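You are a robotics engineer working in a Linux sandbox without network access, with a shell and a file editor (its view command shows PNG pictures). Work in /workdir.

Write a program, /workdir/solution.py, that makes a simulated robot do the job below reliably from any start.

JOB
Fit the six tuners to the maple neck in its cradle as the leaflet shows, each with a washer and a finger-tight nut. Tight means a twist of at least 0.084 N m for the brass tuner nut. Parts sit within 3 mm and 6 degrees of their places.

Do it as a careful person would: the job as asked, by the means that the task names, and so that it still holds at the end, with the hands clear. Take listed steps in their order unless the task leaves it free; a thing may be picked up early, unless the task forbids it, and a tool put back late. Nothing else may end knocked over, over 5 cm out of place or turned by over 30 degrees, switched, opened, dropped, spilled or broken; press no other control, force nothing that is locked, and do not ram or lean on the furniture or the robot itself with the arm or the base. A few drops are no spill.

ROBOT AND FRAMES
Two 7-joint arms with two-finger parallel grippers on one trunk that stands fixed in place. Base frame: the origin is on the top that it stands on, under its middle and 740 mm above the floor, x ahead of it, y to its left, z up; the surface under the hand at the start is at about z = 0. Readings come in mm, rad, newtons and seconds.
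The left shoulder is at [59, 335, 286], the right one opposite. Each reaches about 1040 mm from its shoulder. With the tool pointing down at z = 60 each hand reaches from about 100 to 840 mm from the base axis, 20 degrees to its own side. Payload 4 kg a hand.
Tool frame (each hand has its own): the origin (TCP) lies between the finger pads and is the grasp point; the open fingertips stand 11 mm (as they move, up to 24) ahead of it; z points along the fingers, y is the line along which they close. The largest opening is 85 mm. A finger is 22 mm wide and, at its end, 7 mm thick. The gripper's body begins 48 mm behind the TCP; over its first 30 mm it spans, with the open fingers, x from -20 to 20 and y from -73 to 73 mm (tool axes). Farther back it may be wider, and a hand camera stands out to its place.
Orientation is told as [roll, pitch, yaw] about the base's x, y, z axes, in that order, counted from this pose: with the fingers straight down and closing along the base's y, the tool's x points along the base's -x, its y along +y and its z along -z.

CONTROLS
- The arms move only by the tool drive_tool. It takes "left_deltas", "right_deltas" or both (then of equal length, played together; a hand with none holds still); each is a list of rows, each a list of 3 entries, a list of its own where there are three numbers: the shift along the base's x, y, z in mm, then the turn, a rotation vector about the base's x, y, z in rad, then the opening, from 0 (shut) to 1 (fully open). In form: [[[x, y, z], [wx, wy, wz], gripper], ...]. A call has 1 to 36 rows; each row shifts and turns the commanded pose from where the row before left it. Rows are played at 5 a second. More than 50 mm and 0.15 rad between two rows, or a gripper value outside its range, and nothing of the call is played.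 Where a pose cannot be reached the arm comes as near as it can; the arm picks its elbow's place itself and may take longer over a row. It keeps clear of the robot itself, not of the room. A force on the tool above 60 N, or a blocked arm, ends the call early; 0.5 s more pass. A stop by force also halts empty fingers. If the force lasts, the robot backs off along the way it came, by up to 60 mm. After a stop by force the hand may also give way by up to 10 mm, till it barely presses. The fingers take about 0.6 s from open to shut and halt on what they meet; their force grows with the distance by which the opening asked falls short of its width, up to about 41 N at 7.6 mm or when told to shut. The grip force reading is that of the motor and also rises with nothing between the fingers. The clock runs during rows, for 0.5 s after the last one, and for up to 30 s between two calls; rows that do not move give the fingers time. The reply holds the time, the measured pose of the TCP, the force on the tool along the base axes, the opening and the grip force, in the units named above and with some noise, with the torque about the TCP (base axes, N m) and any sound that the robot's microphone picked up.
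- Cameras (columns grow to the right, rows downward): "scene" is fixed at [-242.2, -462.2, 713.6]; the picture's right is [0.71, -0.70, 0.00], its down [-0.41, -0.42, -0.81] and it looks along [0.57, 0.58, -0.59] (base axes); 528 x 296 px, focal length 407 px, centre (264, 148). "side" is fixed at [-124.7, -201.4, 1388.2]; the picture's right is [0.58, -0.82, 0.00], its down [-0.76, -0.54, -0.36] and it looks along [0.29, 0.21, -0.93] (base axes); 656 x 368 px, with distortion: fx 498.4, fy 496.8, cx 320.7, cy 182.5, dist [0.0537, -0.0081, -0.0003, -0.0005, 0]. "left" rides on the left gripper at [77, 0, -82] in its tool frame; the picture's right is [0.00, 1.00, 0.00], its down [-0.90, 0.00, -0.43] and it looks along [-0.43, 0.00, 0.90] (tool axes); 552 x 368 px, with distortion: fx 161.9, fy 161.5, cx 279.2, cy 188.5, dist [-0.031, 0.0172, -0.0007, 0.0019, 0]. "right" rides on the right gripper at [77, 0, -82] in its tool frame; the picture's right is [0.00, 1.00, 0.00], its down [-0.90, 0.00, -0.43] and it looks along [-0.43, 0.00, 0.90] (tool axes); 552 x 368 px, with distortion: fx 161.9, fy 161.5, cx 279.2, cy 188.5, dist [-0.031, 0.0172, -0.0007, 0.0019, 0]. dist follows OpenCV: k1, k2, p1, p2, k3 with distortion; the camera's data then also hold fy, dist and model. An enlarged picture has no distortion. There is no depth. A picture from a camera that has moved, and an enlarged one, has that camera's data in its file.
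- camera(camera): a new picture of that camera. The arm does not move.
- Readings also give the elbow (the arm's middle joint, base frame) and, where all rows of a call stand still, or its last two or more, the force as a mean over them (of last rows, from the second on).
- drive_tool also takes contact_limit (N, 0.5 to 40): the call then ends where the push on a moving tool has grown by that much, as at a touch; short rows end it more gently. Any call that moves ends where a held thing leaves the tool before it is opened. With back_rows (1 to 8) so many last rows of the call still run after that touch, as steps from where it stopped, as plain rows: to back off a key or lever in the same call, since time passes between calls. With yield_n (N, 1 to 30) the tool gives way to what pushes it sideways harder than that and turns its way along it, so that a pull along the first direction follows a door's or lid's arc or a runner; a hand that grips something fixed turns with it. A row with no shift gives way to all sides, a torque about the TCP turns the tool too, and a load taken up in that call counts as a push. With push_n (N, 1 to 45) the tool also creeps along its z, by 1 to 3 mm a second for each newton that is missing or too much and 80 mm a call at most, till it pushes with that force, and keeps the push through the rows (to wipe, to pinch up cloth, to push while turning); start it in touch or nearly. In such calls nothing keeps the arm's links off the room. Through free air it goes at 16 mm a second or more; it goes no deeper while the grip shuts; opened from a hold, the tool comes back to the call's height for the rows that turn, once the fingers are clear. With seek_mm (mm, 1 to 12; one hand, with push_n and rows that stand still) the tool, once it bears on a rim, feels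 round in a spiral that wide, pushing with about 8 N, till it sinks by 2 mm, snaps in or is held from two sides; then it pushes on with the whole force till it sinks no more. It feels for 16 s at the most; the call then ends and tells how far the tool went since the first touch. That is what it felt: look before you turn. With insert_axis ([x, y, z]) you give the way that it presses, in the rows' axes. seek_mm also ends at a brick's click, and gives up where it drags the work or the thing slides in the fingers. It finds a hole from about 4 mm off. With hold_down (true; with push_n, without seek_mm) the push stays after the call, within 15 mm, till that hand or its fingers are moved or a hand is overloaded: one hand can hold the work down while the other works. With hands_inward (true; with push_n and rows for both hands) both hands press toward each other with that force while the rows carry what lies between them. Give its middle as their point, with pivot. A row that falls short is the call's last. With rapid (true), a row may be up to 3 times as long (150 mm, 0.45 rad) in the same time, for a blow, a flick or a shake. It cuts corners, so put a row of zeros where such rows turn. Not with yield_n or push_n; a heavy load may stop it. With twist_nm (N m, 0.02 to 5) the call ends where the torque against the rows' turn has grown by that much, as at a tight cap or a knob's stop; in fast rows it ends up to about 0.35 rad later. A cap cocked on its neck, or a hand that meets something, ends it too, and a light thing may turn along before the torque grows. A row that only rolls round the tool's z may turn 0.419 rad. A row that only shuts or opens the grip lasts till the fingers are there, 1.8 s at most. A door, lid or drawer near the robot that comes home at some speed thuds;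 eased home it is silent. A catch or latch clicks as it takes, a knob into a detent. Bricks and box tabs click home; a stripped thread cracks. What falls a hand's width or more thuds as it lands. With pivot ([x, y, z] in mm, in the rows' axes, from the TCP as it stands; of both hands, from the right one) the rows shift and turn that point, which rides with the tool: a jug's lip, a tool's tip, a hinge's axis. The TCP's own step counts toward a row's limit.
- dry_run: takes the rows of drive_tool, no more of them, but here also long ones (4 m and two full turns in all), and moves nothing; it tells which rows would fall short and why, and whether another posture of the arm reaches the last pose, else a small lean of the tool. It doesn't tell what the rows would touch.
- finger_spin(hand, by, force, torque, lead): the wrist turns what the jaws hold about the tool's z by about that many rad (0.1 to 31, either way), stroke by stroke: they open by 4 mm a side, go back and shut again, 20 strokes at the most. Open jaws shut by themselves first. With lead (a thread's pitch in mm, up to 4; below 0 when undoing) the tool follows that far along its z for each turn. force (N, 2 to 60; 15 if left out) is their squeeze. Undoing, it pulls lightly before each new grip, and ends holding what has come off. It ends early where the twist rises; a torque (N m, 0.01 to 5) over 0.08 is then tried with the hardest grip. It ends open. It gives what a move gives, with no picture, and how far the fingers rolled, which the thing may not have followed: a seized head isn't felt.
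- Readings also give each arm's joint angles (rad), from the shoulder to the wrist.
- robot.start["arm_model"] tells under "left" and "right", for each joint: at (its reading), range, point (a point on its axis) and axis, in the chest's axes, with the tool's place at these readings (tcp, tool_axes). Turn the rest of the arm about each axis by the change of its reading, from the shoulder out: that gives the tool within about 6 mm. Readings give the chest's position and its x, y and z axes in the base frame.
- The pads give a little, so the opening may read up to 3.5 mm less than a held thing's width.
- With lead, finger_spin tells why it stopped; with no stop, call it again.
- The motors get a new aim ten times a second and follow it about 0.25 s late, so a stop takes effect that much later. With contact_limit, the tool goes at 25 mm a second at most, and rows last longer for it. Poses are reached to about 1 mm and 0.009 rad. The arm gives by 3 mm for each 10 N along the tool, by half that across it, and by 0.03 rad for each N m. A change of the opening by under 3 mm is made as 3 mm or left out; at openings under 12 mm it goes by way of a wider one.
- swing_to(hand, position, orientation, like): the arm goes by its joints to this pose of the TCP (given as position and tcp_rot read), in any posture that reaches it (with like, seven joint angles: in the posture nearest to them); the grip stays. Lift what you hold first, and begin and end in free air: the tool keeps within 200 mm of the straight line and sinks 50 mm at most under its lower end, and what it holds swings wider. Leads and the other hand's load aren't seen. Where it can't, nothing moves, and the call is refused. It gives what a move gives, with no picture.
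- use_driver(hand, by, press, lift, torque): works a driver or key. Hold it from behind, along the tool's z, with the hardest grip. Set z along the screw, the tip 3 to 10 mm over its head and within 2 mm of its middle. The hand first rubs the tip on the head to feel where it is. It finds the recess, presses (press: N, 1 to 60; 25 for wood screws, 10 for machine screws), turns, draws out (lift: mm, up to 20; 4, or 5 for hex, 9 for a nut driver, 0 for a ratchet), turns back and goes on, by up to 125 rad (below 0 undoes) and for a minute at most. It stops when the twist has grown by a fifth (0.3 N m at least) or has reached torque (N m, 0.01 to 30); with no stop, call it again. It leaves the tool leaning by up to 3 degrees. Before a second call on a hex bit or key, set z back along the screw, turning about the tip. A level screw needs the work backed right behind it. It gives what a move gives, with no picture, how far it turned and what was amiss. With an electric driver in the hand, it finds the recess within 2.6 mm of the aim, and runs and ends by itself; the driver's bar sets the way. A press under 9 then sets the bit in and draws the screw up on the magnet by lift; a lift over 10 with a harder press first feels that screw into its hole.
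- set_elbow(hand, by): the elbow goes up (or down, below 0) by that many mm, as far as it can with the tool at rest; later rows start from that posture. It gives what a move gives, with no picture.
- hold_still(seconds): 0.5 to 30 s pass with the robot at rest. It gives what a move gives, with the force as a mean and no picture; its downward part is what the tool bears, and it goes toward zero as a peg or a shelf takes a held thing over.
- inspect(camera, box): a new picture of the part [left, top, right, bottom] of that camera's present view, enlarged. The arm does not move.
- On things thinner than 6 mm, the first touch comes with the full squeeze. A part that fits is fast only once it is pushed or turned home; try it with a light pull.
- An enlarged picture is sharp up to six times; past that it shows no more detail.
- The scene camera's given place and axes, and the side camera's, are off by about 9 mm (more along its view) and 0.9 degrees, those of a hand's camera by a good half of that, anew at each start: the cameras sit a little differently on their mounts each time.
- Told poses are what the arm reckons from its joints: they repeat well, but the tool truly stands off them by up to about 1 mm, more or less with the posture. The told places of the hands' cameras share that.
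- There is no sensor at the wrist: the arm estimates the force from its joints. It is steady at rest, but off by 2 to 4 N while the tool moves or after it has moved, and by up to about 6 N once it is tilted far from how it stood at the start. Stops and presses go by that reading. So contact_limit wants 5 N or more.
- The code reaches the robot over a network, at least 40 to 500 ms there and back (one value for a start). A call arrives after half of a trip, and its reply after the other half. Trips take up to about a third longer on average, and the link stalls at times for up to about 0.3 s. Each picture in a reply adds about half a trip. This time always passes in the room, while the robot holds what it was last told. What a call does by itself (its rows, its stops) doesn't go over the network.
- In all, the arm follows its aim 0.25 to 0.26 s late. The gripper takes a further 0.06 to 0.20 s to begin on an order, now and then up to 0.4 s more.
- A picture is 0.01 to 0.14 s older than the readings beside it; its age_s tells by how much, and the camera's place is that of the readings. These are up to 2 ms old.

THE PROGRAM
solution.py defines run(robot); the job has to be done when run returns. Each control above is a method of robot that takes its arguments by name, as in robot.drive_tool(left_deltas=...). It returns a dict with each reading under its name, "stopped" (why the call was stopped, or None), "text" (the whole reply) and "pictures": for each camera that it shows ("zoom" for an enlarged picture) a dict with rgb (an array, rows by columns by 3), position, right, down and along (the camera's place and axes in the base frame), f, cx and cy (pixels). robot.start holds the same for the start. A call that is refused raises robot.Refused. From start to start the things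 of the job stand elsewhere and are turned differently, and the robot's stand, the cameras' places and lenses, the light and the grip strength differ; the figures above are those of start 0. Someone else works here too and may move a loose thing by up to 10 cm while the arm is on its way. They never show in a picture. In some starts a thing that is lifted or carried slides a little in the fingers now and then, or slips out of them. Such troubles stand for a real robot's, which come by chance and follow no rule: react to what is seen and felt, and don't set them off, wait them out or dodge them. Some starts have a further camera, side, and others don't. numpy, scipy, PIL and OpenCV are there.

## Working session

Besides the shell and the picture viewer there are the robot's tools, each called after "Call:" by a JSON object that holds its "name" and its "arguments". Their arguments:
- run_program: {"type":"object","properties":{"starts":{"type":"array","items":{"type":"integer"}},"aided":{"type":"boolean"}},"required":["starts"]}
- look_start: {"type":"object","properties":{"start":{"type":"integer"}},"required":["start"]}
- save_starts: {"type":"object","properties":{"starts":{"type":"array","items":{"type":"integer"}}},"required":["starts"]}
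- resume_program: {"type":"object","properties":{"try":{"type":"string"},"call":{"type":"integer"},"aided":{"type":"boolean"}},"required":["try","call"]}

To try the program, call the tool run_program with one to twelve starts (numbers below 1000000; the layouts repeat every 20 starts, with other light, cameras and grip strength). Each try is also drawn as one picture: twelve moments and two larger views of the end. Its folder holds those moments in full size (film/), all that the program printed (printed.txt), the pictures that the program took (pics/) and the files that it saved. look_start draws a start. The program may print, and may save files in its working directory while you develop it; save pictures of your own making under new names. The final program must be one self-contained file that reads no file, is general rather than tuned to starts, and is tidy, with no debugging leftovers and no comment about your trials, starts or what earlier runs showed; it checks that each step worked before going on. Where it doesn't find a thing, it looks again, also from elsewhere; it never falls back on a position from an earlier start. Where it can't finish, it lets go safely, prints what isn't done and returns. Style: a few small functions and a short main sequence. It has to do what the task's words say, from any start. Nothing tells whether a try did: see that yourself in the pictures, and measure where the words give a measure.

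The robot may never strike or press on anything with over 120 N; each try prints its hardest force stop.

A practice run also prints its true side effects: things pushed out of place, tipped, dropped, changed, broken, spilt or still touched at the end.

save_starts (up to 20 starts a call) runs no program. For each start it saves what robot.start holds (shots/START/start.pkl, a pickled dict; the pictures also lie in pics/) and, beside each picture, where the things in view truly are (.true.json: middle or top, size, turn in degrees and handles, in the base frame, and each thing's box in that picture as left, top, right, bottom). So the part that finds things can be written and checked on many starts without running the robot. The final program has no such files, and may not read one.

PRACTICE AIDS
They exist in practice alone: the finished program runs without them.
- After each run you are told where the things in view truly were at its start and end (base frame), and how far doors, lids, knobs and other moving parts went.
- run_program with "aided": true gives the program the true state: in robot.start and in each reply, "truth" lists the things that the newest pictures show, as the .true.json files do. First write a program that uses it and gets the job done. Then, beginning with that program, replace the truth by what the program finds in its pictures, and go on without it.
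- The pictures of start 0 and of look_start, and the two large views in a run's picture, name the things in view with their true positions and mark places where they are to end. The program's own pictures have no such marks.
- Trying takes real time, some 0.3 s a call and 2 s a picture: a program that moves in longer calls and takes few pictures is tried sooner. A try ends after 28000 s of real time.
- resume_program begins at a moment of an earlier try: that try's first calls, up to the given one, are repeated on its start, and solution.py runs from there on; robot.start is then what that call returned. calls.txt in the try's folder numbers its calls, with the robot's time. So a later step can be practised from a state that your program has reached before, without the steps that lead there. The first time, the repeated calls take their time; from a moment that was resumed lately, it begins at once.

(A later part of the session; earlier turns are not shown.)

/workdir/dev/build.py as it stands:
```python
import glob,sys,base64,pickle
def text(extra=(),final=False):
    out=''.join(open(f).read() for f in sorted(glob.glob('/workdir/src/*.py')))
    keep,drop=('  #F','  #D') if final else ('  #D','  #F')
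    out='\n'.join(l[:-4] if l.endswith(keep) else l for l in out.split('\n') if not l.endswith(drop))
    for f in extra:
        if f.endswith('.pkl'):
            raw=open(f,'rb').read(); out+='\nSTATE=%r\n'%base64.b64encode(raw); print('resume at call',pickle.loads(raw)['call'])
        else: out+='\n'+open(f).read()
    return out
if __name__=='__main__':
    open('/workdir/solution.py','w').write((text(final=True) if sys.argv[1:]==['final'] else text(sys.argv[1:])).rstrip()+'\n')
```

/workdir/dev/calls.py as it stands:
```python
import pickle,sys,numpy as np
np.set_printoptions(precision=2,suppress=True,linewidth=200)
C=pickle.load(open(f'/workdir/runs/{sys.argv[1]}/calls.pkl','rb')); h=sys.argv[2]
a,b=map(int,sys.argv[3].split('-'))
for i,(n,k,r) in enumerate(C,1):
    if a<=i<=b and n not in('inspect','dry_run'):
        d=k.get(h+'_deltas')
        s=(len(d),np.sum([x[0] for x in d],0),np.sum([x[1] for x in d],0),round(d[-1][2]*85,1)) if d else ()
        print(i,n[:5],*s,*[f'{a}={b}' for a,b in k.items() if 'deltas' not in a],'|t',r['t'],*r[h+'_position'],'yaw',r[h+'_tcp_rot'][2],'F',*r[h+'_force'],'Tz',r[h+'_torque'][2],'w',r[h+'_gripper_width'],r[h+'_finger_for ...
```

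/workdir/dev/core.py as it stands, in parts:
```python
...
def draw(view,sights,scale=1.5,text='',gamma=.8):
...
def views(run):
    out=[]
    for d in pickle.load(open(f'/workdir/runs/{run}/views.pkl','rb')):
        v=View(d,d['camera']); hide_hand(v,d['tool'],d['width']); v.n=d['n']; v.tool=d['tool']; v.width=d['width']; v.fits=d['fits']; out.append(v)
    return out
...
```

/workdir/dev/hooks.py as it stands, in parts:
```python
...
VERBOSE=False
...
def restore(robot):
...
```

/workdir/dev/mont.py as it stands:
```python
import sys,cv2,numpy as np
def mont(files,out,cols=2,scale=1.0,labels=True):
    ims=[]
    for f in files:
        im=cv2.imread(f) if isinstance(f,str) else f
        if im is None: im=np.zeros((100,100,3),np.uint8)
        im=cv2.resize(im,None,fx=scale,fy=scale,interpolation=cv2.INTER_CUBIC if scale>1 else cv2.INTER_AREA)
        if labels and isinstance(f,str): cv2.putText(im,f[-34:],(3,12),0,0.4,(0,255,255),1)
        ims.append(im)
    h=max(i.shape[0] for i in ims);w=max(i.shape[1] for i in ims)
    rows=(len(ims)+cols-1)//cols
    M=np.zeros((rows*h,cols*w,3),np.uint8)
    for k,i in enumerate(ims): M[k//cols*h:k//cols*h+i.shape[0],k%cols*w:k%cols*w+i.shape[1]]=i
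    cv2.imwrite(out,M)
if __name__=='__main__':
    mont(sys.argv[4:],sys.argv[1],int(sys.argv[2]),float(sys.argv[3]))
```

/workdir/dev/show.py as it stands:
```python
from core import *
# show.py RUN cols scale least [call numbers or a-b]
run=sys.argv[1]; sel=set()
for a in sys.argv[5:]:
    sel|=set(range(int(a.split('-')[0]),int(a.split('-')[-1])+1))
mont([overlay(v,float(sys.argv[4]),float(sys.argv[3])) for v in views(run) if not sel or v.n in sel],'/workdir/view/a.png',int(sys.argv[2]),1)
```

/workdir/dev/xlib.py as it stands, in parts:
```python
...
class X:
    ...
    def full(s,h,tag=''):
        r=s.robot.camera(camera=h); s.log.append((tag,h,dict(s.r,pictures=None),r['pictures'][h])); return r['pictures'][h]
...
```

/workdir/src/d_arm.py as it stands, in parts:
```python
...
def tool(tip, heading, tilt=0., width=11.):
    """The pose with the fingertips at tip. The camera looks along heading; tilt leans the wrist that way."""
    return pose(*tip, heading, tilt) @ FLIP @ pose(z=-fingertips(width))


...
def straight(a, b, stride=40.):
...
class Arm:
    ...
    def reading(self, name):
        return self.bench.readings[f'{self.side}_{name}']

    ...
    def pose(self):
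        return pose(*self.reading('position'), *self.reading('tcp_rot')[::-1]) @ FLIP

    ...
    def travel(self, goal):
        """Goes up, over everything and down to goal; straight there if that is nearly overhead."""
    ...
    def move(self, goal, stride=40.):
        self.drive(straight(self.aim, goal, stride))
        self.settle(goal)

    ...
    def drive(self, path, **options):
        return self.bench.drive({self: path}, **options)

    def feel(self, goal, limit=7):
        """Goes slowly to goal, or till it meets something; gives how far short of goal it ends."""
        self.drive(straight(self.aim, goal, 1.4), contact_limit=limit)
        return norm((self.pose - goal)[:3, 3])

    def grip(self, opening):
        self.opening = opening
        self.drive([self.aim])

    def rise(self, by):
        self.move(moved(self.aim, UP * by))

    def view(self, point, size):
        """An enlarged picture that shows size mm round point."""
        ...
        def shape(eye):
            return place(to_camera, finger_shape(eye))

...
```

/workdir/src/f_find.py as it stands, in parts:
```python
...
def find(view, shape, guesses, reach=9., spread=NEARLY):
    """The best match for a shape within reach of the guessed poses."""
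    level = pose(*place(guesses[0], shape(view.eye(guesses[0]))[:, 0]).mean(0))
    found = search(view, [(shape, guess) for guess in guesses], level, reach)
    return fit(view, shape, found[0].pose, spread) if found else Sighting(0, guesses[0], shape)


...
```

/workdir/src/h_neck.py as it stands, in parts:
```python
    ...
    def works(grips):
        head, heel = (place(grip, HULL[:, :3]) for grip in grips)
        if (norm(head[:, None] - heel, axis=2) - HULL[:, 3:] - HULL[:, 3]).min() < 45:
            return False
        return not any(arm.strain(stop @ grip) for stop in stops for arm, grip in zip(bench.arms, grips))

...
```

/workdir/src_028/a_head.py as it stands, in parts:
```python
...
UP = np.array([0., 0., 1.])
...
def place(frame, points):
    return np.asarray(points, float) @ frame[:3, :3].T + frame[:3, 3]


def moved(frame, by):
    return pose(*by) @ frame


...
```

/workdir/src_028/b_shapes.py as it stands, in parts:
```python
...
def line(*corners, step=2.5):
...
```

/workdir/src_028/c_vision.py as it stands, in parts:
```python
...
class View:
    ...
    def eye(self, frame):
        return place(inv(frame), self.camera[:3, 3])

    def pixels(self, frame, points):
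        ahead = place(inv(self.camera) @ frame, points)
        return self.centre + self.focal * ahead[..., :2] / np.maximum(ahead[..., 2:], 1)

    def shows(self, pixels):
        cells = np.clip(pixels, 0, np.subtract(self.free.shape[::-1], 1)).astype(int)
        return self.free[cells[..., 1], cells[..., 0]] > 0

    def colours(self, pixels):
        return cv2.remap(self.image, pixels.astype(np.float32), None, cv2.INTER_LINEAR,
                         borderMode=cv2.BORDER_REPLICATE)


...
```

```bash
cd /workdir; python3 dev/calls.py 030_start6 right 10-21 | cut -c1-140; sed -n 296,304p runs/030_start6/calls.txt; cat > dev/e10.py <<'E'
def main(robot):
    global VERBOSE
    b=restore(robot); VERBOSE=False
    for a in b.arms: a.aim=a.pose; a.opening=max(a.width,12)
    a=b.right
    def truth():
        w=[d for d in b.readings['truth'] if 'washer' in d['name'] and d['centre'][1]>250]
        return [(d['centre'],d['tilt']) for d in w]
    N=b.neck; W=pose(248,327,N[2,3]+1.6)
    def see(W):
        v=a.view(W[:3,3],110); s=find(v,washer_shape,[W],16,np.array([3,3,0,0,0,0])); n=find(v,posts_shape,[N],4)
        print('see %.2f %.2f'%(s.score,n.score),place(inv(n.pose),s.pose[:3,3]),s.pose[:2,3],truth())
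        return s.pose,n.pose
    H=0.
    def above(W,h=25): a.opening=40; a.travel(tool(W[:3,3]+UP*h,H,0,40))
    def push(W,q,sink=3.,G=6.):
        p=W[:3,3]-UP*1.6; q=np.r_[q[:2],p[2]]; d=np.array([1.,0,0])
        a.opening=G; a.move(tool(p-19*d+UP*8,H,0,G)); a.grip(G)
        a.drive(straight(a.aim,tool(p-19*d-UP*sink,H,0,G),2)); print('  pressed',a.pose[:3,3]-tool(p,H,0,G)[:3,3],a.reading('force'),a.width)
        a.drive(straight(a.aim,tool(q-15*d-UP*sink,H,0,G),3)); print('  at',a.pose[:3,3]-tool(q,H,0,G)[:3,3],a.pose[:2,3],a.reading('force'))
        a.drive([moved(a.aim,-5*d),moved(a.aim,-5*d+UP*12)])
        W=pose(*q[:2],p[2]+1.6); above(W); return W
    above(W); W,n=see(W)
    W=push(W,place(n,(25,-21,0))); W,n=see(W)
    for e in (5,4,3,2,1):
        W=push(W,place(n,(36.8-e,-21,0))); W,n=see(W)
        w=place(inv(n),W[:3,3]); print('e',36.8-w[0])
        if w[0]>37.5: break
        g=tool(place(n,(36.8+11.,w[1],1.6-4.)),H,0,16)
        a.opening=27; a.move(moved(g,UP*12)); print('  short',a.feel(g),(a.pose-g)[:3,3])
        a.grip(0); print('  width',a.width,a.reading('finger_force'))
        if a.width>5:
            a.rise(15); print('  lifted',a.width,truth()); a.view(W[:3,3]+UP*15,70); a.move(g,3)
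        a.grip(27); a.rise(20); above(W); W,n=see(W)
E
python3 dev/build.py dev/hooks.py runs/028_start6/state_fit_neck.pkl dev/e10.py
```

```text
11 drive 1 [ -0.63  -0.07 -15.38] [ 0.  0. -0.] 0.0 |t 534.9 227.1 326.1 72.9 yaw 0.002 F 0.3 1.0 -1.0 Tz -0.21 w 0.0 27.5 
12 drive 1 [0. 0. 0.] [0. 0. 0.] 0.0 |t 535.6 227.1 326.1 73.2 yaw 0.002 F 0.2 1.0 -1.1 Tz -0.2 w 0.0 26.9 
13 drive 6 [  0.    0.  -11.5] [0. 0. 0.] 0.0 |t 537.4 227.6 326.7 64.8 yaw 0.002 F -0.2 0.1 3.6 Tz -0.1 w 0.0 23.9 
14 drive 10 [28.69  0.81  0.  ] [0. 0. 0.] 0.0 |t 540.2 256.2 327.7 64.7 yaw 0.002 F -1.2 -0.3 5.5 Tz -0.16 w 0.0 24.5 
15 drive 1 [ 0.  0. 10.] [0. 0. 0.] 0.0 |t 541.0 256.9 326.6 70.9 yaw 0.0 F 1.5 -0.1 -2.5 Tz -0.28 w 0.0 27.5 
16 drive 1 [ 0.    0.   16.88] [0. 0. 0.] 40.0 |t 542.3 257.0 326.8 88.6 yaw 0.002 F 0.9 -0.5 -1.2 Tz -0.04 w 39.9 0.0 
18 drive 1 [ -8.07   0.31 -15.38] [0. 0. 0.] 0.0 |t 543.8 248.2 327.1 72.7 yaw 0.002 F 1.1 0.3 -1.0 Tz -0.19 w 0.0 27.5 
19 drive 1 [0. 0. 0.] [0. 0. 0.] 0.0 |t 544.6 248.2 327.1 72.7 yaw 0.002 F 1.3 0.3 -0.9 Tz -0.18 w 0.0 27.2 
20 drive 6 [  0.    0.  -11.5] [0. 0. 0.] 0.0 |t 546.4 248.1 327.2 64.8 yaw 0.002 F 1.7 -1.1 4.2 Tz -0.04 w 0.0 23.9 
21 drive 26 [ 8.43 75.78  0.  ] [0. 0. 0.] 0.0 |t 550.6 253.5 375.0 63.3 yaw 0.002 F 1.0 -2.7 3.2 Tz 0.01 w 0.0 24.1 
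296 532.4 s drive_tool
297 533.3 s drive_tool
298 533.4 s inspect
299 534.9 s drive_tool
300 535.6 s drive_tool
301 537.4 s drive_tool
302 540.2 s drive_tool
303 541.0 s drive_tool
304 542.3 s drive_tool
resume at call 192
```

Call:
{"name": "resume_program", "arguments": {"try": "030_start6", "call": 304, "aided": true}}

```text
start 6: the program ran to its end; ended at 558 s after 12 calls; force stops 0; side effects: tn tuner1 is still touched; picture: runs/031_start6/film.png
truly, at the start (base frame, mm): fretted maple neck middle [465.0, 113.0, 15.0], turned -89.0 degrees; bass side tuner middle [368.0, 307.0, 22.0], turned 76.0 degrees; tuner washer middle [336.0, 174.0, 21.0], turned -88.0 degrees; bass side tuner middle [460.0, 502.0, 22.0], turned -123.0 degrees; tuner washer middle [338.0, 134.0, 21.0], turned -88.0 degrees; bass side tuner middle [555.0, 465.0, 22.0], turned -18.0 degrees; tuner washer middle [339.0, 94.0, 21.0], turned -88.0 degrees; treble side tuner middle [30.0, 481.0, 22.0], turned -47.0 degrees; tuner washer middle [341.0, 54.0, 21.0], turned -88.0 degrees; treble side tuner middle [304.0, 502.0, 22.0], turned 91.0 degrees; tuner washer middle [342.0, 14.0, 21.0], turned -88.0 degrees; treble side tuner middle [122.0, 437.0, 22.0], turned -33.0 degrees; tuner washer middle [344.0, -26.0, 21.0], turned -88.0 degrees; brass tuner nut middle [378.0, 176.0, 23.0], turned -88.0 degrees; brass tuner nut middle [380.0, 136.0, 23.0], turned -88.0 degrees; brass tuner nut middle [381.0, 96.0, 23.0], turned -88.0 degrees
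truly, at the end (base frame, mm): fretted maple neck middle [256.0, 116.0, 41.0], turned -90.0 degrees; bass side tuner middle [296.0, 301.0, 36.0], turned -90.0 degrees; tuner washer middle [282.0, 326.0, 43.0], turned -53.0 degrees; bass side tuner middle [295.0, 341.0, 39.0], turned -90.0 degrees; tuner washer middle [338.0, 134.0, 21.0], turned -88.0 degrees; bass side tuner middle [296.0, 385.0, 36.0], turned -90.0 degrees; tuner washer middle [339.0, 94.0, 21.0], turned -88.0 degrees; treble side tuner middle [217.0, 301.0, 36.0], turned -90.0 degrees; tuner washer middle [341.0, 54.0, 21.0], turned -88.0 degrees; treble side tuner middle [217.0, 343.0, 36.0], turned -90.0 degrees; tuner washer middle [342.0, 14.0, 21.0], turned -88.0 degrees; treble side tuner middle [217.0, 385.0, 36.0], turned -90.0 degrees; tuner washer middle [344.0, -26.0, 21.0], turned -88.0 degrees; brass tuner nut middle [378.0, 176.0, 23.0], turned -88.0 degrees; brass tuner nut middle [380.0, 136.0, 23.0], turned -88.0 degrees; brass tuner nut middle [381.0, 96.0, 23.0], turned -88.0 degrees
Traceback (most recent call last): | run | main | push | move | settle | <run_path>.Trouble: the right hand did not get to its place
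real 13 calls 12
```

```bash
cd /workdir; cat runs/031_start6/log.txt | cut -c1-230
```

```text
see 0.34 0.54 [ -8.74 -20.73   1.68] [247.66 327.03] [([248.0, 327.0, 40.0], 0)]
  pressed [-19.36   0.97  -0.46] [-0.2, -0.2, 3.1] 6.1
  at [-15.     1.22  -0.46] [266.4 328. ] [-1.6, 0.0, 5.7]
see 0.45 0.60 [ 27.06 -20.45   1.29] [283.64 327.12] [([284.0, 327.0, 40.0], 0)]
Traceback (most recent call last): | run | main | push | move | settle | <run_path>.Trouble: the right hand did not get to its place
```

```bash
cd /workdir; python3 - <<'E'
p='dev/e10.py'; s=open(p).read()
s=s.replace("a.opening=G; a.move(tool(p-19*d+UP*8,H,0,G)); a.grip(G)","a.opening=G; a.move(tool(p-20*d+UP*27,H,0,G)); a.grip(G); a.move(tool(p-20*d+UP*8,H,0,G))")
s=s.replace("p-19*d-UP","p-20*d-UP").replace("q-15*d","q-17*d")
s=s.replace("a.opening=27; a.move(moved(g,UP*12))","a.opening=27; a.move(moved(g,UP*28)); a.move(moved(g,UP*12))").replace("a.rise(20)","a.rise(28)")
open(p,'w').write(s)
E
python3 dev/build.py dev/hooks.py runs/028_start6/state_fit_neck.pkl dev/e10.py
```

```text
resume at call 192
```

Call:
{"name": "resume_program", "arguments": {"try": "030_start6", "call": 304, "aided": true}}

```text
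start 6: the program ran to its end; ended at 659 s after 72 calls; force stops 0; side effects: none; picture: runs/032_start6/film.png
truly, at the start (base frame, mm): fretted maple neck middle [465.0, 113.0, 15.0], turned -89.0 degrees; bass side tuner middle [368.0, 307.0, 22.0], turned 76.0 degrees; tuner washer middle [336.0, 174.0, 21.0], turned -88.0 degrees; bass side tuner middle [460.0, 502.0, 22.0], turned -123.0 degrees; tuner washer middle [338.0, 134.0, 21.0], turned -88.0 degrees; bass side tuner middle [555.0, 465.0, 22.0], turned -18.0 degrees; tuner washer middle [339.0, 94.0, 21.0], turned -88.0 degrees; treble side tuner middle [30.0, 481.0, 22.0], turned -47.0 degrees; tuner washer middle [341.0, 54.0, 21.0], turned -88.0 degrees; treble side tuner middle [304.0, 502.0, 22.0], turned 91.0 degrees; tuner washer middle [342.0, 14.0, 21.0], turned -88.0 degrees; treble side tuner middle [122.0, 437.0, 22.0], turned -33.0 degrees; tuner washer middle [344.0, -26.0, 21.0], turned -88.0 degrees; brass tuner nut middle [378.0, 176.0, 23.0], turned -88.0 degrees; brass tuner nut middle [380.0, 136.0, 23.0], turned -88.0 degrees; brass tuner nut middle [381.0, 96.0, 23.0], turned -88.0 degrees
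truly, at the end (base frame, mm): fretted maple neck middle [256.0, 118.0, 40.0], turned -90.0 degrees; bass side tuner middle [296.0, 301.0, 36.0], turned -90.0 degrees; tuner washer middle [326.0, 314.0, 1.0], turned -79.0 degrees; bass side tuner middle [296.0, 344.0, 36.0], turned -90.0 degrees; tuner washer middle [338.0, 134.0, 21.0], turned -88.0 degrees; bass side tuner middle [296.0, 386.0, 36.0], turned -90.0 degrees; tuner washer middle [339.0, 94.0, 21.0], turned -88.0 degrees; treble side tuner middle [217.0, 302.0, 36.0], turned -90.0 degrees; tuner washer middle [341.0, 54.0, 21.0], turned -88.0 degrees; treble side tuner middle [217.0, 344.0, 36.0], turned -90.0 degrees; tuner washer middle [342.0, 14.0, 21.0], turned -88.0 degrees; treble side tuner middle [217.0, 386.0, 36.0], turned -90.0 degrees; tuner washer middle [344.0, -26.0, 21.0], turned -88.0 degrees; brass tuner nut middle [378.0, 176.0, 23.0], turned -88.0 degrees; brass tuner nut middle [380.0, 136.0, 23.0], turned -88.0 degrees; brass tuner nut middle [381.0, 96.0, 23.0], turned -88.0 degrees

real 65 calls 72
```

```bash
cd /workdir; cat runs/032_start6/log.txt | cut -c1-230
```

```text
see 0.35 0.55 [ -8.59 -20.78   1.53] [247.87 326.98] [([248.0, 327.0, 40.0], 0)]
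  pressed [-20.47   0.82  -0.46] [1.1, -1.2, 2.0] 5.7
  at [-18.16   2.02   0.14] [263.3 328.8] [-0.7, 1.2, 3.6]
see 0.41 0.57 [ 23.91 -19.79   1.31] [280.51 327.76] [([281.0, 327.0, 40.0], 0)]
  pressed [-20.61   1.04  -0.46] [1.3, -0.7, 3.7] 5.7
  at [-17.89   1.36  -0.16] [270.5 327.9] [-0.6, 0.8, 3.9]
see 0.47 0.62 [ 31.31 -20.6    1.21] [288.14 327.04] [([288.0, 327.0, 40.0], 0)]
e 5.487718056825585
  short 0.911388393068006 [ 0.47 -0.64  0.45]
  width 0.0 26.8
see 0.40 0.63 [ 27.72 -21.86   1.33] [284.27 325.97] [([285.0, 325.0, 40.0], 0)]
  pressed [-20.67   1.13  -0.46] [0.3, -0.5, 2.5] 5.7
  at [-19.05   1.38  -0.46] [270.3 328.2] [-2.0, 0.9, 2.6]
see 0.51 0.58 [ 33.05 -20.92   1.33] [289.64 326.69] [([290.0, 326.0, 40.0], 0)]
e 3.746534215905328
  short 1.0901323985864597 [-0.19  0.02  1.07]
  width 0.0 25.8
see 0.18 0.56 [ 44.1  -28.17   1.88] [299.86 319.57] [([326.0, 314.0, 1.0], 0)]
  pressed [-19.56   2.03  12.64] [-2.0, -2.4, 30.2] 6.1
  at [-9.84 -0.02 12.84] [279.7 326.7] [2.5, -8.1, 49.2]
UNWIND [1.166, 1.176, -0.284, 0.606, 0.248, 1.4, 1.819]
    [-0.038, 0.394, 0.586, 1.522, -0.204, 1.333, 0.236] 0.6065324041244248
    [0.661, 0.398, 0.265, 1.459, -0.089, 1.342, 0.101] 0.9289119724712938
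    [1.391, 0.401, -0.009, 1.398, 0.005, 1.353, -0.003] 0.3302310408427851
see 0.16 0.64 [ 44.35 -28.37   1.62] [300.28 319.33] [([326.0, 314.0, 1.0], 0)]
e -7.545633054576584
```

```bash
cd /workdir; python3 dev/calls.py 032_start6 right 28-46 | cut -c1-170; python3 - <<'E'
import pickle
c=pickle.load(open('/workdir/runs/032_start6/calls.pkl','rb'))
for i,x in enumerate(c,1):
    if 28<i<47 and 'truth' in x[2]: print(i,[(d['centre'],d['tilt']) for d in x[2]['truth'] if 'washer' in d['name'] and d['centre'][1]>250])
E
cd dev; python3 show.py 032_start6 2 1.2 0.35 15-47
```

```text
28 drive 1 [0. 0. 0.] [0. 0. 0.] 27.0 |t 575.2 305.0 326.4 62.2 yaw 0.0 F 1.5 -0.1 -1.5 Tz -0.11 w 26.9 0.0 
29 drive 1 [ 0.  0. 28.] [0. 0. 0.] 27.0 |t 576.0 305.1 326.4 89.0 yaw 0.002 F 1.0 0.7 -2.9 Tz -0.11 w 26.9 0.0 
30 drive 3 [-16.49   0.    22.15] [-0.  0.  0.] 40.0 |t 577.2 288.7 327.0 112.3 yaw 0.0 F 1.8 2.7 -1.4 Tz -0.13 w 39.9 0.0 
31 drive 1 [  0.     0.   -23.38] [0. 0. 0.] 40.0 |t 578.0 289.5 327.1 89.8 yaw 0.0 F 0.6 1.3 -0.6 Tz -0.18 w 39.9 0.1 
32 drive 1 [-1.36 -0.06 -1.18] [-0. -0.  0.] 40.0 |t 578.7 287.4 327.3 87.2 yaw 0.0 F 0.7 1.4 -2.0 Tz -0.01 w 39.9 0.1 
34 drive 1 [-23.88  -1.07   2.24] [ 0.  0. -0.] 6.0 |t 580.2 264.2 325.8 89.8 yaw 0.0 F 0.8 1.0 -2.1 Tz -0.31 w 6.1 0.0 
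35 drive 1 [0. 0. 0.] [0. 0. 0.] 6.0 |t 581.0 264.2 325.8 89.7 yaw 0.0 F 0.7 1.0 -2.0 Tz -0.29 w 6.1 0.0 
36 drive 1 [  0.   0. -19.] [0. 0. 0.] 6.0 |t 582.1 264.1 325.2 70.5 yaw 0.0 F 0.5 1.5 -1.1 Tz 0.0 w 6.1 0.1 
37 drive 1 [0.17 0.77 1.36] [ 0.01 -0.    0.  ] 6.0 |t 582.9 263.6 326.9 72.4 yaw 0.0 F 0.8 1.4 -0.4 Tz -0.17 w 6.1 0.0 
38 drive 6 [  0.   0. -11.] [0. 0. 0.] 6.0 |t 584.6 263.6 327.1 63.4 yaw 0.0 F 0.3 -0.5 2.5 Tz 0.19 w 5.7 0.0 
39 drive 3 [8.08 0.85 0.  ] [0. 0. 0.] 6.0 |t 585.8 270.3 328.2 63.4 yaw 0.002 F -2.0 0.9 2.6 Tz 0.08 w 6.1 0.5 
40 drive 2 [-5.  0. 12.] [0. 0. 0.] 6.0 |t 586.8 266.9 327.0 72.7 yaw 0.002 F 0.3 -0.4 -1.6 Tz -0.21 w 6.1 0.1 
41 drive 3 [22.    0.   39.14] [-0.  0.  0.] 40.0 |t 588.0 288.5 327.6 112.8 yaw 0.002 F 1.2 0.4 -0.8 Tz -0.16 w 39.9 0.1 
42 drive 1 [  0.     0.   -23.38] [0. 0. 0.] 40.0 |t 589.0 288.9 327.4 89.9 yaw 0.002 F 1.2 -0.4 -2.7 Tz -0.06 w 39.9 0.1 
43 drive 1 [ 0.45 -0.58 -1.28] [ 0.  0. -0.] 40.0 |t 589.8 289.4 326.5 87.7 yaw 0.002 F 1.4 -0.4 -2.4 Tz -0.09 w 39.9 0.1 
45 drive 1 [15.04 -0.14  1.11] [-0. -0. -0.] 27.0 |t 591.3 303.8 326.9 88.9 yaw 0.002 F 1.1 0.6 -1.7 Tz -0.18 w 26.9 0.1 
46 drive 1 [  0.   0. -16.] [0. 0. 0.] 27.0 |t 592.1 304.8 326.7 73.6 yaw 0.002 F 1.1 0.8 -0.5 Tz -0.09 w 26.9 0.0 
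29 [([285.0, 325.0, 40.0], 0)]
30 [([285.0, 325.0, 40.0], 0)]
31 [([285.0, 325.0, 40.0], 0)]
32 [([285.0, 325.0, 40.0], 0)]
33 [([285.0, 325.0, 40.0], 0)]
34 [([285.0, 325.0, 40.0], 0)]
35 [([285.0, 325.0, 40.0], 0)]
36 [([285.0, 325.0, 40.0], 0)]
37 [([285.0, 325.0, 40.0], 0)]
38 [([285.0, 325.0, 40.0], 0)]
39 [([289.0, 326.0, 40.0], 0)]
40 [([290.0, 326.0, 40.0], 0)]
41 [([290.0, 326.0, 40.0], 0)]
42 [([290.0, 326.0, 40.0], 0)]
43 [([290.0, 326.0, 40.0], 0)]
44 [([290.0, 326.0, 40.0], 0)]
45 [([290.0, 326.0, 40.0], 0)]
46 [([290.0, 326.0, 40.0], 0)]
```

View /workdir/view/a.png

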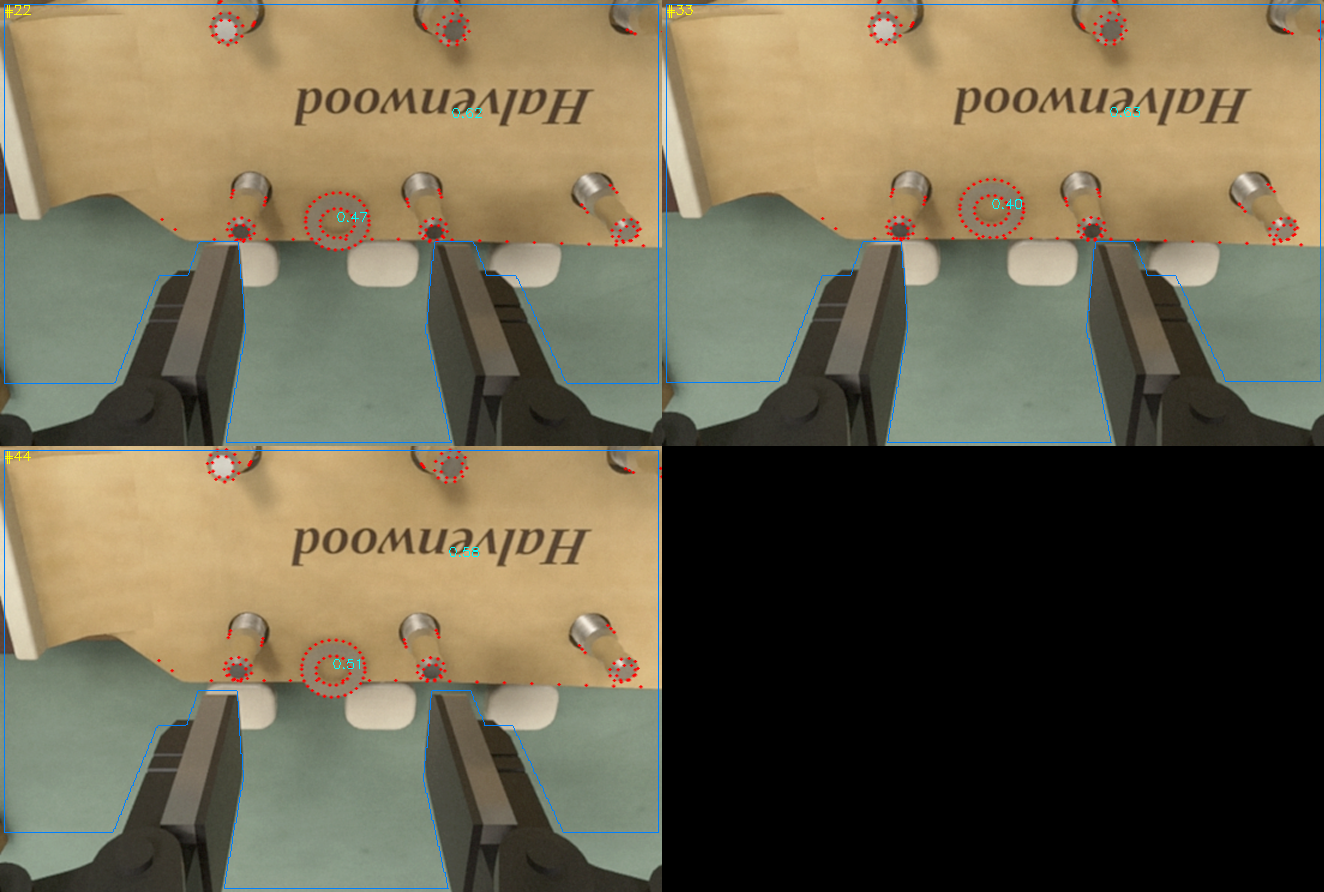

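```bash
cd /workdir; python3 dev/calls.py 032_start6 right 46-52 | cut -c1-250; python3 - <<'E'
import pickle
c=pickle.load(open('/workdir/runs/032_start6/calls.pkl','rb'))
for i,x in enumerate(c,1):
    if (24<i<29 or 45<i<53) and 'truth' in x[2]: print(i,[(d['centre'],d['tilt']) for d in x[2]['truth'] if 'washer' in d['name'] and d['centre'][1]>250], x[2]['text'].split('\n')[-1][:100])
E
python3 dev/calls.py 032_start6 right 24-28 | cut -c1-250; sed -n 346,354p runs/032_start6/calls.txt
```

```text
46 drive 1 [  0.   0. -16.] [0. 0. 0.] 27.0 |t 592.1 304.8 326.7 73.6 yaw 0.002 F 1.1 0.8 -0.5 Tz -0.09 w 26.9 0.0 
47 drive 9 [  0.   0. -12.] [0. 0. 0.] 27.0 contact_limit=7 |t 594.5 304.2 326.7 62.8 yaw 0.002 F 1.0 -0.9 2.2 Tz 0.1 w 26.9 0.1 
48 drive 1 [0. 0. 0.] [0. 0. 0.] 0.0 |t 595.9 304.9 326.6 60.8 yaw 0.002 F 2.4 0.4 -0.8 Tz -0.15 w 0.0 25.8 
49 drive 1 [0. 0. 0.] [0. 0. 0.] 27.0 |t 597.1 304.3 326.8 60.6 yaw 0.002 F 1.4 0.3 -0.9 Tz -0.2 w 26.9 0.0 
50 drive 1 [ 0.  0. 28.] [0. 0. 0.] 27.0 |t 597.9 304.2 326.2 88.3 yaw 0.002 F 1.4 0.4 -1.7 Tz -0.01 w 26.9 0.0 
51 drive 1 [0.19 0.48 1.43] [ 0. -0. -0.] 27.0 |t 598.6 304.4 327.0 90.8 yaw -0.007 F 1.3 0.3 -1.8 Tz -0.19 w 26.9 0.0 
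52 drive 3 [-14.75   0.01  22.27] [-0. -0. -0.] 40.0 |t 599.9 289.7 326.9 113.2 yaw -0.007 F 0.0 0.3 -2.6 Tz -0.17 w 39.9 0.1 
25 [([288.0, 327.0, 40.0], 0)] chest axes: [[1.0, 0.0, 0.0], [0.0, 1.0, 0.0], [0.0, 0.0, 1.0]]
26 [([288.0, 327.0, 40.0], 0)] chest axes: [[1.0, 0.0, 0.0], [0.0, 1.0, 0.0], [0.0, 0.0, 1.0]]
27 [([285.0, 325.0, 40.0], 0)] chest axes: [[1.0, 0.0, 0.0], [0.0, 1.0, 0.0], [0.0, 0.0, 1.0]]
28 [([285.0, 325.0, 40.0], 0)] chest axes: [[1.0, 0.0, 0.0], [0.0, 1.0, 0.0], [0.0, 0.0, 1.0]]
46 [([290.0, 326.0, 40.0], 0)] chest axes: [[1.0, 0.0, 0.0], [0.0, 1.0, 0.0], [0.0, 0.0, 1.0]]
47 [([290.0, 326.0, 40.0], 0)] chest axes: [[1.0, 0.0, 0.0], [0.0, 1.0, 0.0], [0.0, 0.0, 1.0]]
48 [([293.0, 325.0, 33.0], 90)] chest axes: [[1.0, 0.0, 0.0], [0.0, 1.0, 0.0], [0.0, 0.0, 1.0]]
49 [([326.0, 314.0, 1.0], 0)] chest axes: [[1.0, 0.0, 0.0], [0.0, 1.0, 0.0], [0.0, 0.0, 1.0]]
50 [([326.0, 314.0, 1.0], 0)] chest axes: [[1.0, 0.0, 0.0], [0.0, 1.0, 0.0], [0.0, 0.0, 1.0]]
51 [([326.0, 314.0, 1.0], 0)] chest axes: [[1.0, 0.0, 0.0], [0.0, 1.0, 0.0], [0.0, 0.0, 1.0]]
52 [([326.0, 314.0, 1.0], 0)] chest axes: [[1.0, 0.0, 0.0], [0.0, 1.0, 0.0], [0.0, 0.0, 1.0]]
24 drive 1 [1.63 0.04 0.95] [0. 0. 0.] 27.0 |t 569.9 305.1 326.6 90.0 yaw 0.0 F 2.4 0.8 -0.6 Tz -0.09 w 26.9 0.0 
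25 drive 1 [  0.   0. -16.] [ 0. -0. -0.] 27.0 |t 570.7 305.1 327.7 74.4 yaw 0.002 F 0.7 1.5 -0.5 Tz -0.19 w 26.9 0.0 
26 drive 9 [  0.   0. -12.] [0. 0. 0.] 27.0 contact_limit=7 |t 573.1 305.1 326.4 62.3 yaw 0.0 F 1.5 -0.1 -1.5 Tz -0.1 w 26.9 0.0 
27 drive 1 [0. 0. 0.] [0. 0. 0.] 0.0 |t 574.1 305.0 326.4 62.2 yaw 0.0 F 1.6 -0.2 -1.6 Tz -0.1 w 0.0 26.8 
28 drive 1 [0. 0. 0.] [0. 0. 0.] 27.0 |t 575.2 305.0 326.4 62.2 yaw 0.0 F 1.5 -0.1 -1.5 Tz -0.11 w 26.9 0.0 
346 589.0 s drive_tool
347 589.8 s drive_tool
348 589.9 s inspect
349 591.3 s drive_tool
350 592.1 s drive_tool
351 594.5 s drive_tool
352 595.9 s drive_tool
353 597.1 s drive_tool
354 597.9 s drive_tool
```

```bash
cd /workdir; python3 - <<'E'
p='dev/e10.py'; s=open(p).read()
i=s.index("    above(W); W,n=see(W)\n    W=push(W,place(n,(25")
s=s[:i]+'''    W=pose(289.6,326.7,N[2,3]+1.6); above(W); W,n=see(W)
    for e in (None,3,2,1.5,1):
        if e: W=push(W,place(n,(36.8-e,-21,0))); W,n=see(W)
        w=place(inv(n),W[:3,3]); print('e',36.8-w[0])
        if w[0]>37.5: break
        g=tool(place(n,(36.8+11.5,w[1],1.6-9.)),H,0,16)
        a.opening=27; a.move(moved(g,UP*33)); a.move(moved(g,UP*17)); print('  short',a.feel(g),(a.pose-g)[:3,3],a.reading('force'))
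        a.grip(0); print('  width',a.width,a.reading('finger_force'),truth())
        if a.width>5:
            a.rise(15); print('  lifted',a.width,truth()); a.view(W[:3,3]+UP*15,70); a.move(g,3)
        a.grip(27); a.rise(33); above(W); W,n=see(W)
        if truth()[0][0][2]<30: break
'''
open(p,'w').write(s)
E
python3 dev/build.py dev/hooks.py runs/028_start6/state_fit_neck.pkl dev/e10.py
```

```text
resume at call 192
```

Call:
{"name": "resume_program", "arguments": {"try": "032_start6", "call": 347, "aided": true}}

```text
start 6: the program ran to its end; ended at 822 s after 122 calls; force stops 0; side effects: none; picture: runs/033_start6/film.png
truly, at the start (base frame, mm): fretted maple neck middle [465.0, 113.0, 15.0], turned -89.0 degrees; bass side tuner middle [368.0, 307.0, 22.0], turned 76.0 degrees; tuner washer middle [336.0, 174.0, 21.0], turned -88.0 degrees; bass side tuner middle [460.0, 502.0, 22.0], turned -123.0 degrees; tuner washer middle [338.0, 134.0, 21.0], turned -88.0 degrees; bass side tuner middle [555.0, 465.0, 22.0], turned -18.0 degrees; tuner washer middle [339.0, 94.0, 21.0], turned -88.0 degrees; treble side tuner middle [30.0, 481.0, 22.0], turned -47.0 degrees; tuner washer middle [341.0, 54.0, 21.0], turned -88.0 degrees; treble side tuner middle [304.0, 502.0, 22.0], turned 91.0 degrees; tuner washer middle [342.0, 14.0, 21.0], turned -88.0 degrees; treble side tuner middle [122.0, 437.0, 22.0], turned -33.0 degrees; tuner washer middle [344.0, -26.0, 21.0], turned -88.0 degrees; brass tuner nut middle [378.0, 176.0, 23.0], turned -88.0 degrees; brass tuner nut middle [380.0, 136.0, 23.0], turned -88.0 degrees; brass tuner nut middle [381.0, 96.0, 23.0], turned -88.0 degrees
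truly, at the end (base frame, mm): fretted maple neck middle [258.0, 117.0, 40.0], turned -90.0 degrees; bass side tuner middle [297.0, 301.0, 36.0], turned -90.0 degrees; tuner washer middle [293.0, 318.0, 40.0], turned -21.0 degrees; bass side tuner middle [297.0, 343.0, 36.0], turned -90.0 degrees; tuner washer middle [338.0, 134.0, 21.0], turned -88.0 degrees; bass side tuner middle [297.0, 385.0, 36.0], turned -90.0 degrees; tuner washer middle [339.0, 94.0, 21.0], turned -88.0 degrees; treble side tuner middle [218.0, 301.0, 36.0], turned -90.0 degrees; tuner washer middle [341.0, 54.0, 21.0], turned -88.0 degrees; treble side tuner middle [218.0, 343.0, 36.0], turned -90.0 degrees; tuner washer middle [342.0, 14.0, 21.0], turned -88.0 degrees; treble side tuner middle [218.0, 385.0, 36.0], turned -90.0 degrees; tuner washer middle [344.0, -26.0, 21.0], turned -88.0 degrees; brass tuner nut middle [378.0, 176.0, 23.0], turned -88.0 degrees; brass tuner nut middle [380.0, 136.0, 23.0], turned -88.0 degrees; brass tuner nut middle [381.0, 96.0, 23.0], turned -88.0 degrees

real 86 calls 122
```

```bash
cd /workdir; cat runs/033_start6/log.txt | cut -c1-230
```

```text
see 0.51 0.60 [ 33.15 -20.96   1.21] [289.74 326.66] [([290.0, 326.0, 40.0], 0)]
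e 3.6535325234328155
  short 6.097587684944609 [-0.6   0.44  6.05] [1.9, -0.3, 0.1]
  width 0.0 24.5 [([290.0, 327.0, 40.0], 2)]
see 0.48 0.59 [ 33.42 -21.99   1.46] [289.94 325.8 ] [([291.0, 325.0, 40.0], 0)]
  pressed [-20.04   0.3   -0.36] [1.0, 0.0, 3.4] 6.1
  at [-16.42   0.31  -0.36] [273.9 327.1] [1.1, 0.3, 3.5]
see 0.52 0.60 [ 35.19 -21.83   1.15] [291.74 325.55] [([292.0, 325.0, 40.0], 0)]
e 1.6092922649271912
  short 6.31639439189537 [-0.45  0.36  6.29] [1.0, -1.8, 1.2]
  width 0.0 24.4 [([292.0, 326.0, 40.0], 4)]
see 0.61 0.59 [ 35.47 -27.69   1.36] [292.12 319.95] [([293.0, 320.0, 40.0], 0)]
  pressed [-20.12   2.25  13.04] [-0.6, -5.2, 25.1] 6.7
  at [-19.04   0.56  12.94] [272.4 327.2] [-6.6, -12.1, 45.3]
UNWIND [1.15, 1.185, -0.321, 0.574, 0.29, 1.417, 1.819]
    [-0.026, 0.339, 0.541, 1.58, -0.155, 1.29, 0.199] 0.4074683602879092
    [0.674, 0.365, 0.25, 1.494, -0.066, 1.316, 0.089] 1.2273533380173034
    [1.386, 0.4, -0.016, 1.403, 0.007, 1.347, -0.01] 0.927745068542843
see 0.64 0.59 [ 35.37 -28.54   1.66] [292.14 318.43] [([293.0, 318.0, 40.0], 0)]
e 1.4289996063975963
  short 0.5545363095607783 [-0.07  0.54 -0.1 ] [1.5, 0.3, -0.7]
  width 14.5 33.8 [([293.0, 318.0, 40.0], 0)]
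  lifted 14.5 [([293.0, 318.0, 55.0], 0)]
see 0.61 0.45 [ 35.49 -28.13   1.61] [292.17 318.85] [([293.0, 319.0, 40.0], 0)]
  pressed [-19.17   2.25  12.84] [-1.7, -4.1, 29.7] 5.2
  at [-18.77   1.02  12.64] [273.2 327. ] [-4.7, -10.1, 49.9]
UNWIND [1.141, 1.185, -0.354, 0.6, 0.321, 1.405, 1.805]
    [0.297, 0.101, 0.305, 1.888, 0.009, 1.148, 0.337] 0.8580481241307018
    [0.819, 0.251, 0.113, 1.642, 0.014, 1.251, 0.155] 0.5636001088229147
    [1.37, 0.396, -0.04, 1.407, 0.017, 1.342, -0.016] 0.8616883575026713
see 0.61 0.59 [ 35.41 -28.38   1.57] [292.09 318.46] [([293.0, 318.0, 40.0], 0)]
e 1.391161569974642
  short 0.7529202708307677 [0.72 0.22 0.01] [1.8, -0.3, -1.8]
  width 14.5 33.6 [([293.0, 318.0, 40.0], 0)]
  lifted 14.5 [([292.0, 318.0, 54.0], 0)]
see 0.61 0.45 [ 35.58 -28.99   1.28] [292.26 317.98] [([293.0, 318.0, 40.0], 0)]
  pressed [-20.26   2.42  12.84] [-4.1, -3.2, 28.8] 5.7
  at [-20.15   0.63  12.84] [272.3 326.6] [-9.9, -11.0, 49.9]
UNWIND [1.133, 1.185, -0.347, 0.6, 0.312, 1.398, 1.82]
    [0.297, 0.105, 0.298, 1.887, 0.014, 1.15, 0.319] 0.27688627906540025
    [0.812, 0.257, 0.101, 1.637, 0.021, 1.257, 0.145] 0.7024460827964562
    [1.375, 0.401, -0.035, 1.401, 0.017, 1.347, -0.017] 0.7150822956508182
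see 0.61 0.59 [ 35.39 -29.47   1.79] [292.23 317.41] [([293.0, 317.0, 40.0], 0)]
e 1.4054828570880744
  short 1.0827866360837874 [ 0.76 -0.03 -0.77] [0.3, 0.8, -0.6]
  width 14.5 34.3 [([293.0, 317.0, 40.0], 1)]
  lifted 14.5 [([292.0, 317.0, 55.0], 1)]
see 0.57 0.47 [ 35.6  -28.99   1.13] [292.42 317.98] [([293.0, 318.0, 40.0], 0)]
```

```bash
cd /workdir
cd dev; cat > t19.py <<'E'
from core import *
out=[]
for r in (0,1,2,3,4,5,6,7,9,16,17):
    V=[v for v in views(f'028_start{r}') if v.n<60 and v.camera[2,3]>300]
    # top-down map of the edge region
    xs=np.arange(-300,120,2.); ys=np.arange(1150,300,-2.)
    P=np.stack(np.meshgrid(xs,ys,0.),-1)[:,:,0]
    best=np.full(P.shape[:2],1e9); im=np.zeros(P.shape[:2]+(3,),'u1')
    for v in V:
        px=v.pixels(np.eye(4),P); d=norm(P[...,:2]-v.camera[:2,3],axis=2); ok=v.shows(px)&(d<best)
        im[ok]=np.clip(np.exp(v.colours(px))-20,0,255)[ok]; best[ok]=d[ok]
    im=np.ascontiguousarray(im[...,::-1]); cv2.line(im,(80,0),(80,20),(0,0,255)); cv2.line(im,(80,400),(80,425),(0,0,255)); cv2.putText(im,str(r),(3,14),0,.5,(0,255,255))
    out.append(im)
mont(out,'/workdir/view/a.png',6,1)
E
python3 t19.py
```

```text
(no output)
```

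View /workdir/view/a.png

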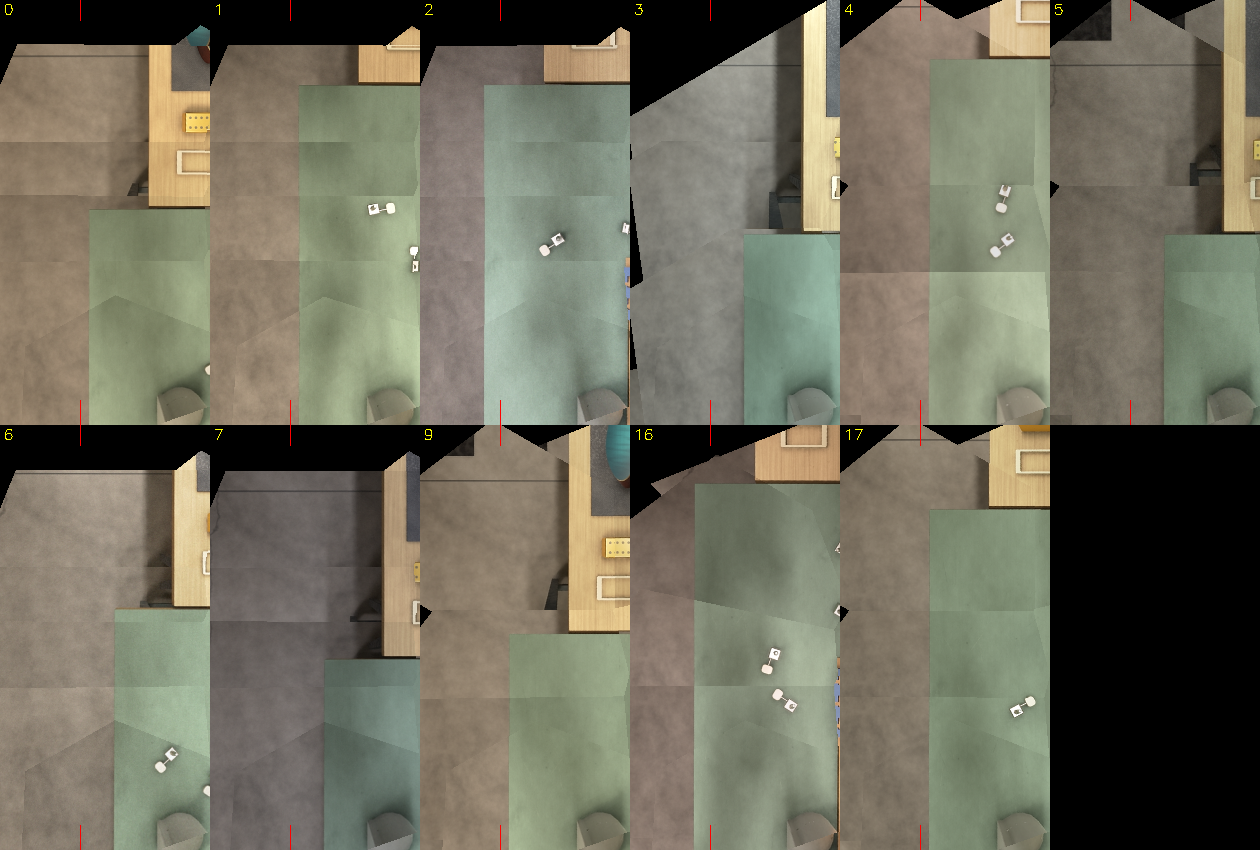

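```bash
cd /workdir/dev; cat > t20.py <<'E'
from core import *
out=[]
def box(im,v,F,lo,hi,col,s):
    c=np.array(list(itertools.product(*zip(lo,hi))),float); px=(v.pixels(F,c)+.5)*s
    for i,j in itertools.combinations(range(8),2):
        if (c[i]!=c[j]).sum()==1: cv2.line(im,tuple(px[i].astype(int)),tuple(px[j].astype(int)),col,1,cv2.LINE_AA)
for r in (17,5):
    st=pickle.load(open(f'/workdir/runs/028_start{r}/state_fit_washers.pkl','rb')); c0=pickle.load(open(f'/workdir/runs/028_start{r}/state_fit_neck.pkl','rb'))['call']
    V=[v for v in views(f'028_start{r}') if v.n>c0][:2]
    for v in V:
        s=1.25; im=draw(v,[],s,str(v.n))
        box(im,v,st['rack'],(-31,-116,-21.6),(31,116,-9.6),(0,0,255),s); box(im,v,st['nest'],(-44,-545,-20),(44,92,-10),(255,0,0),s)
        out.append(im)
mont(out,'/workdir/view/a.png',2,1)
E
python3 t20.py
```

```text
(no output)
```

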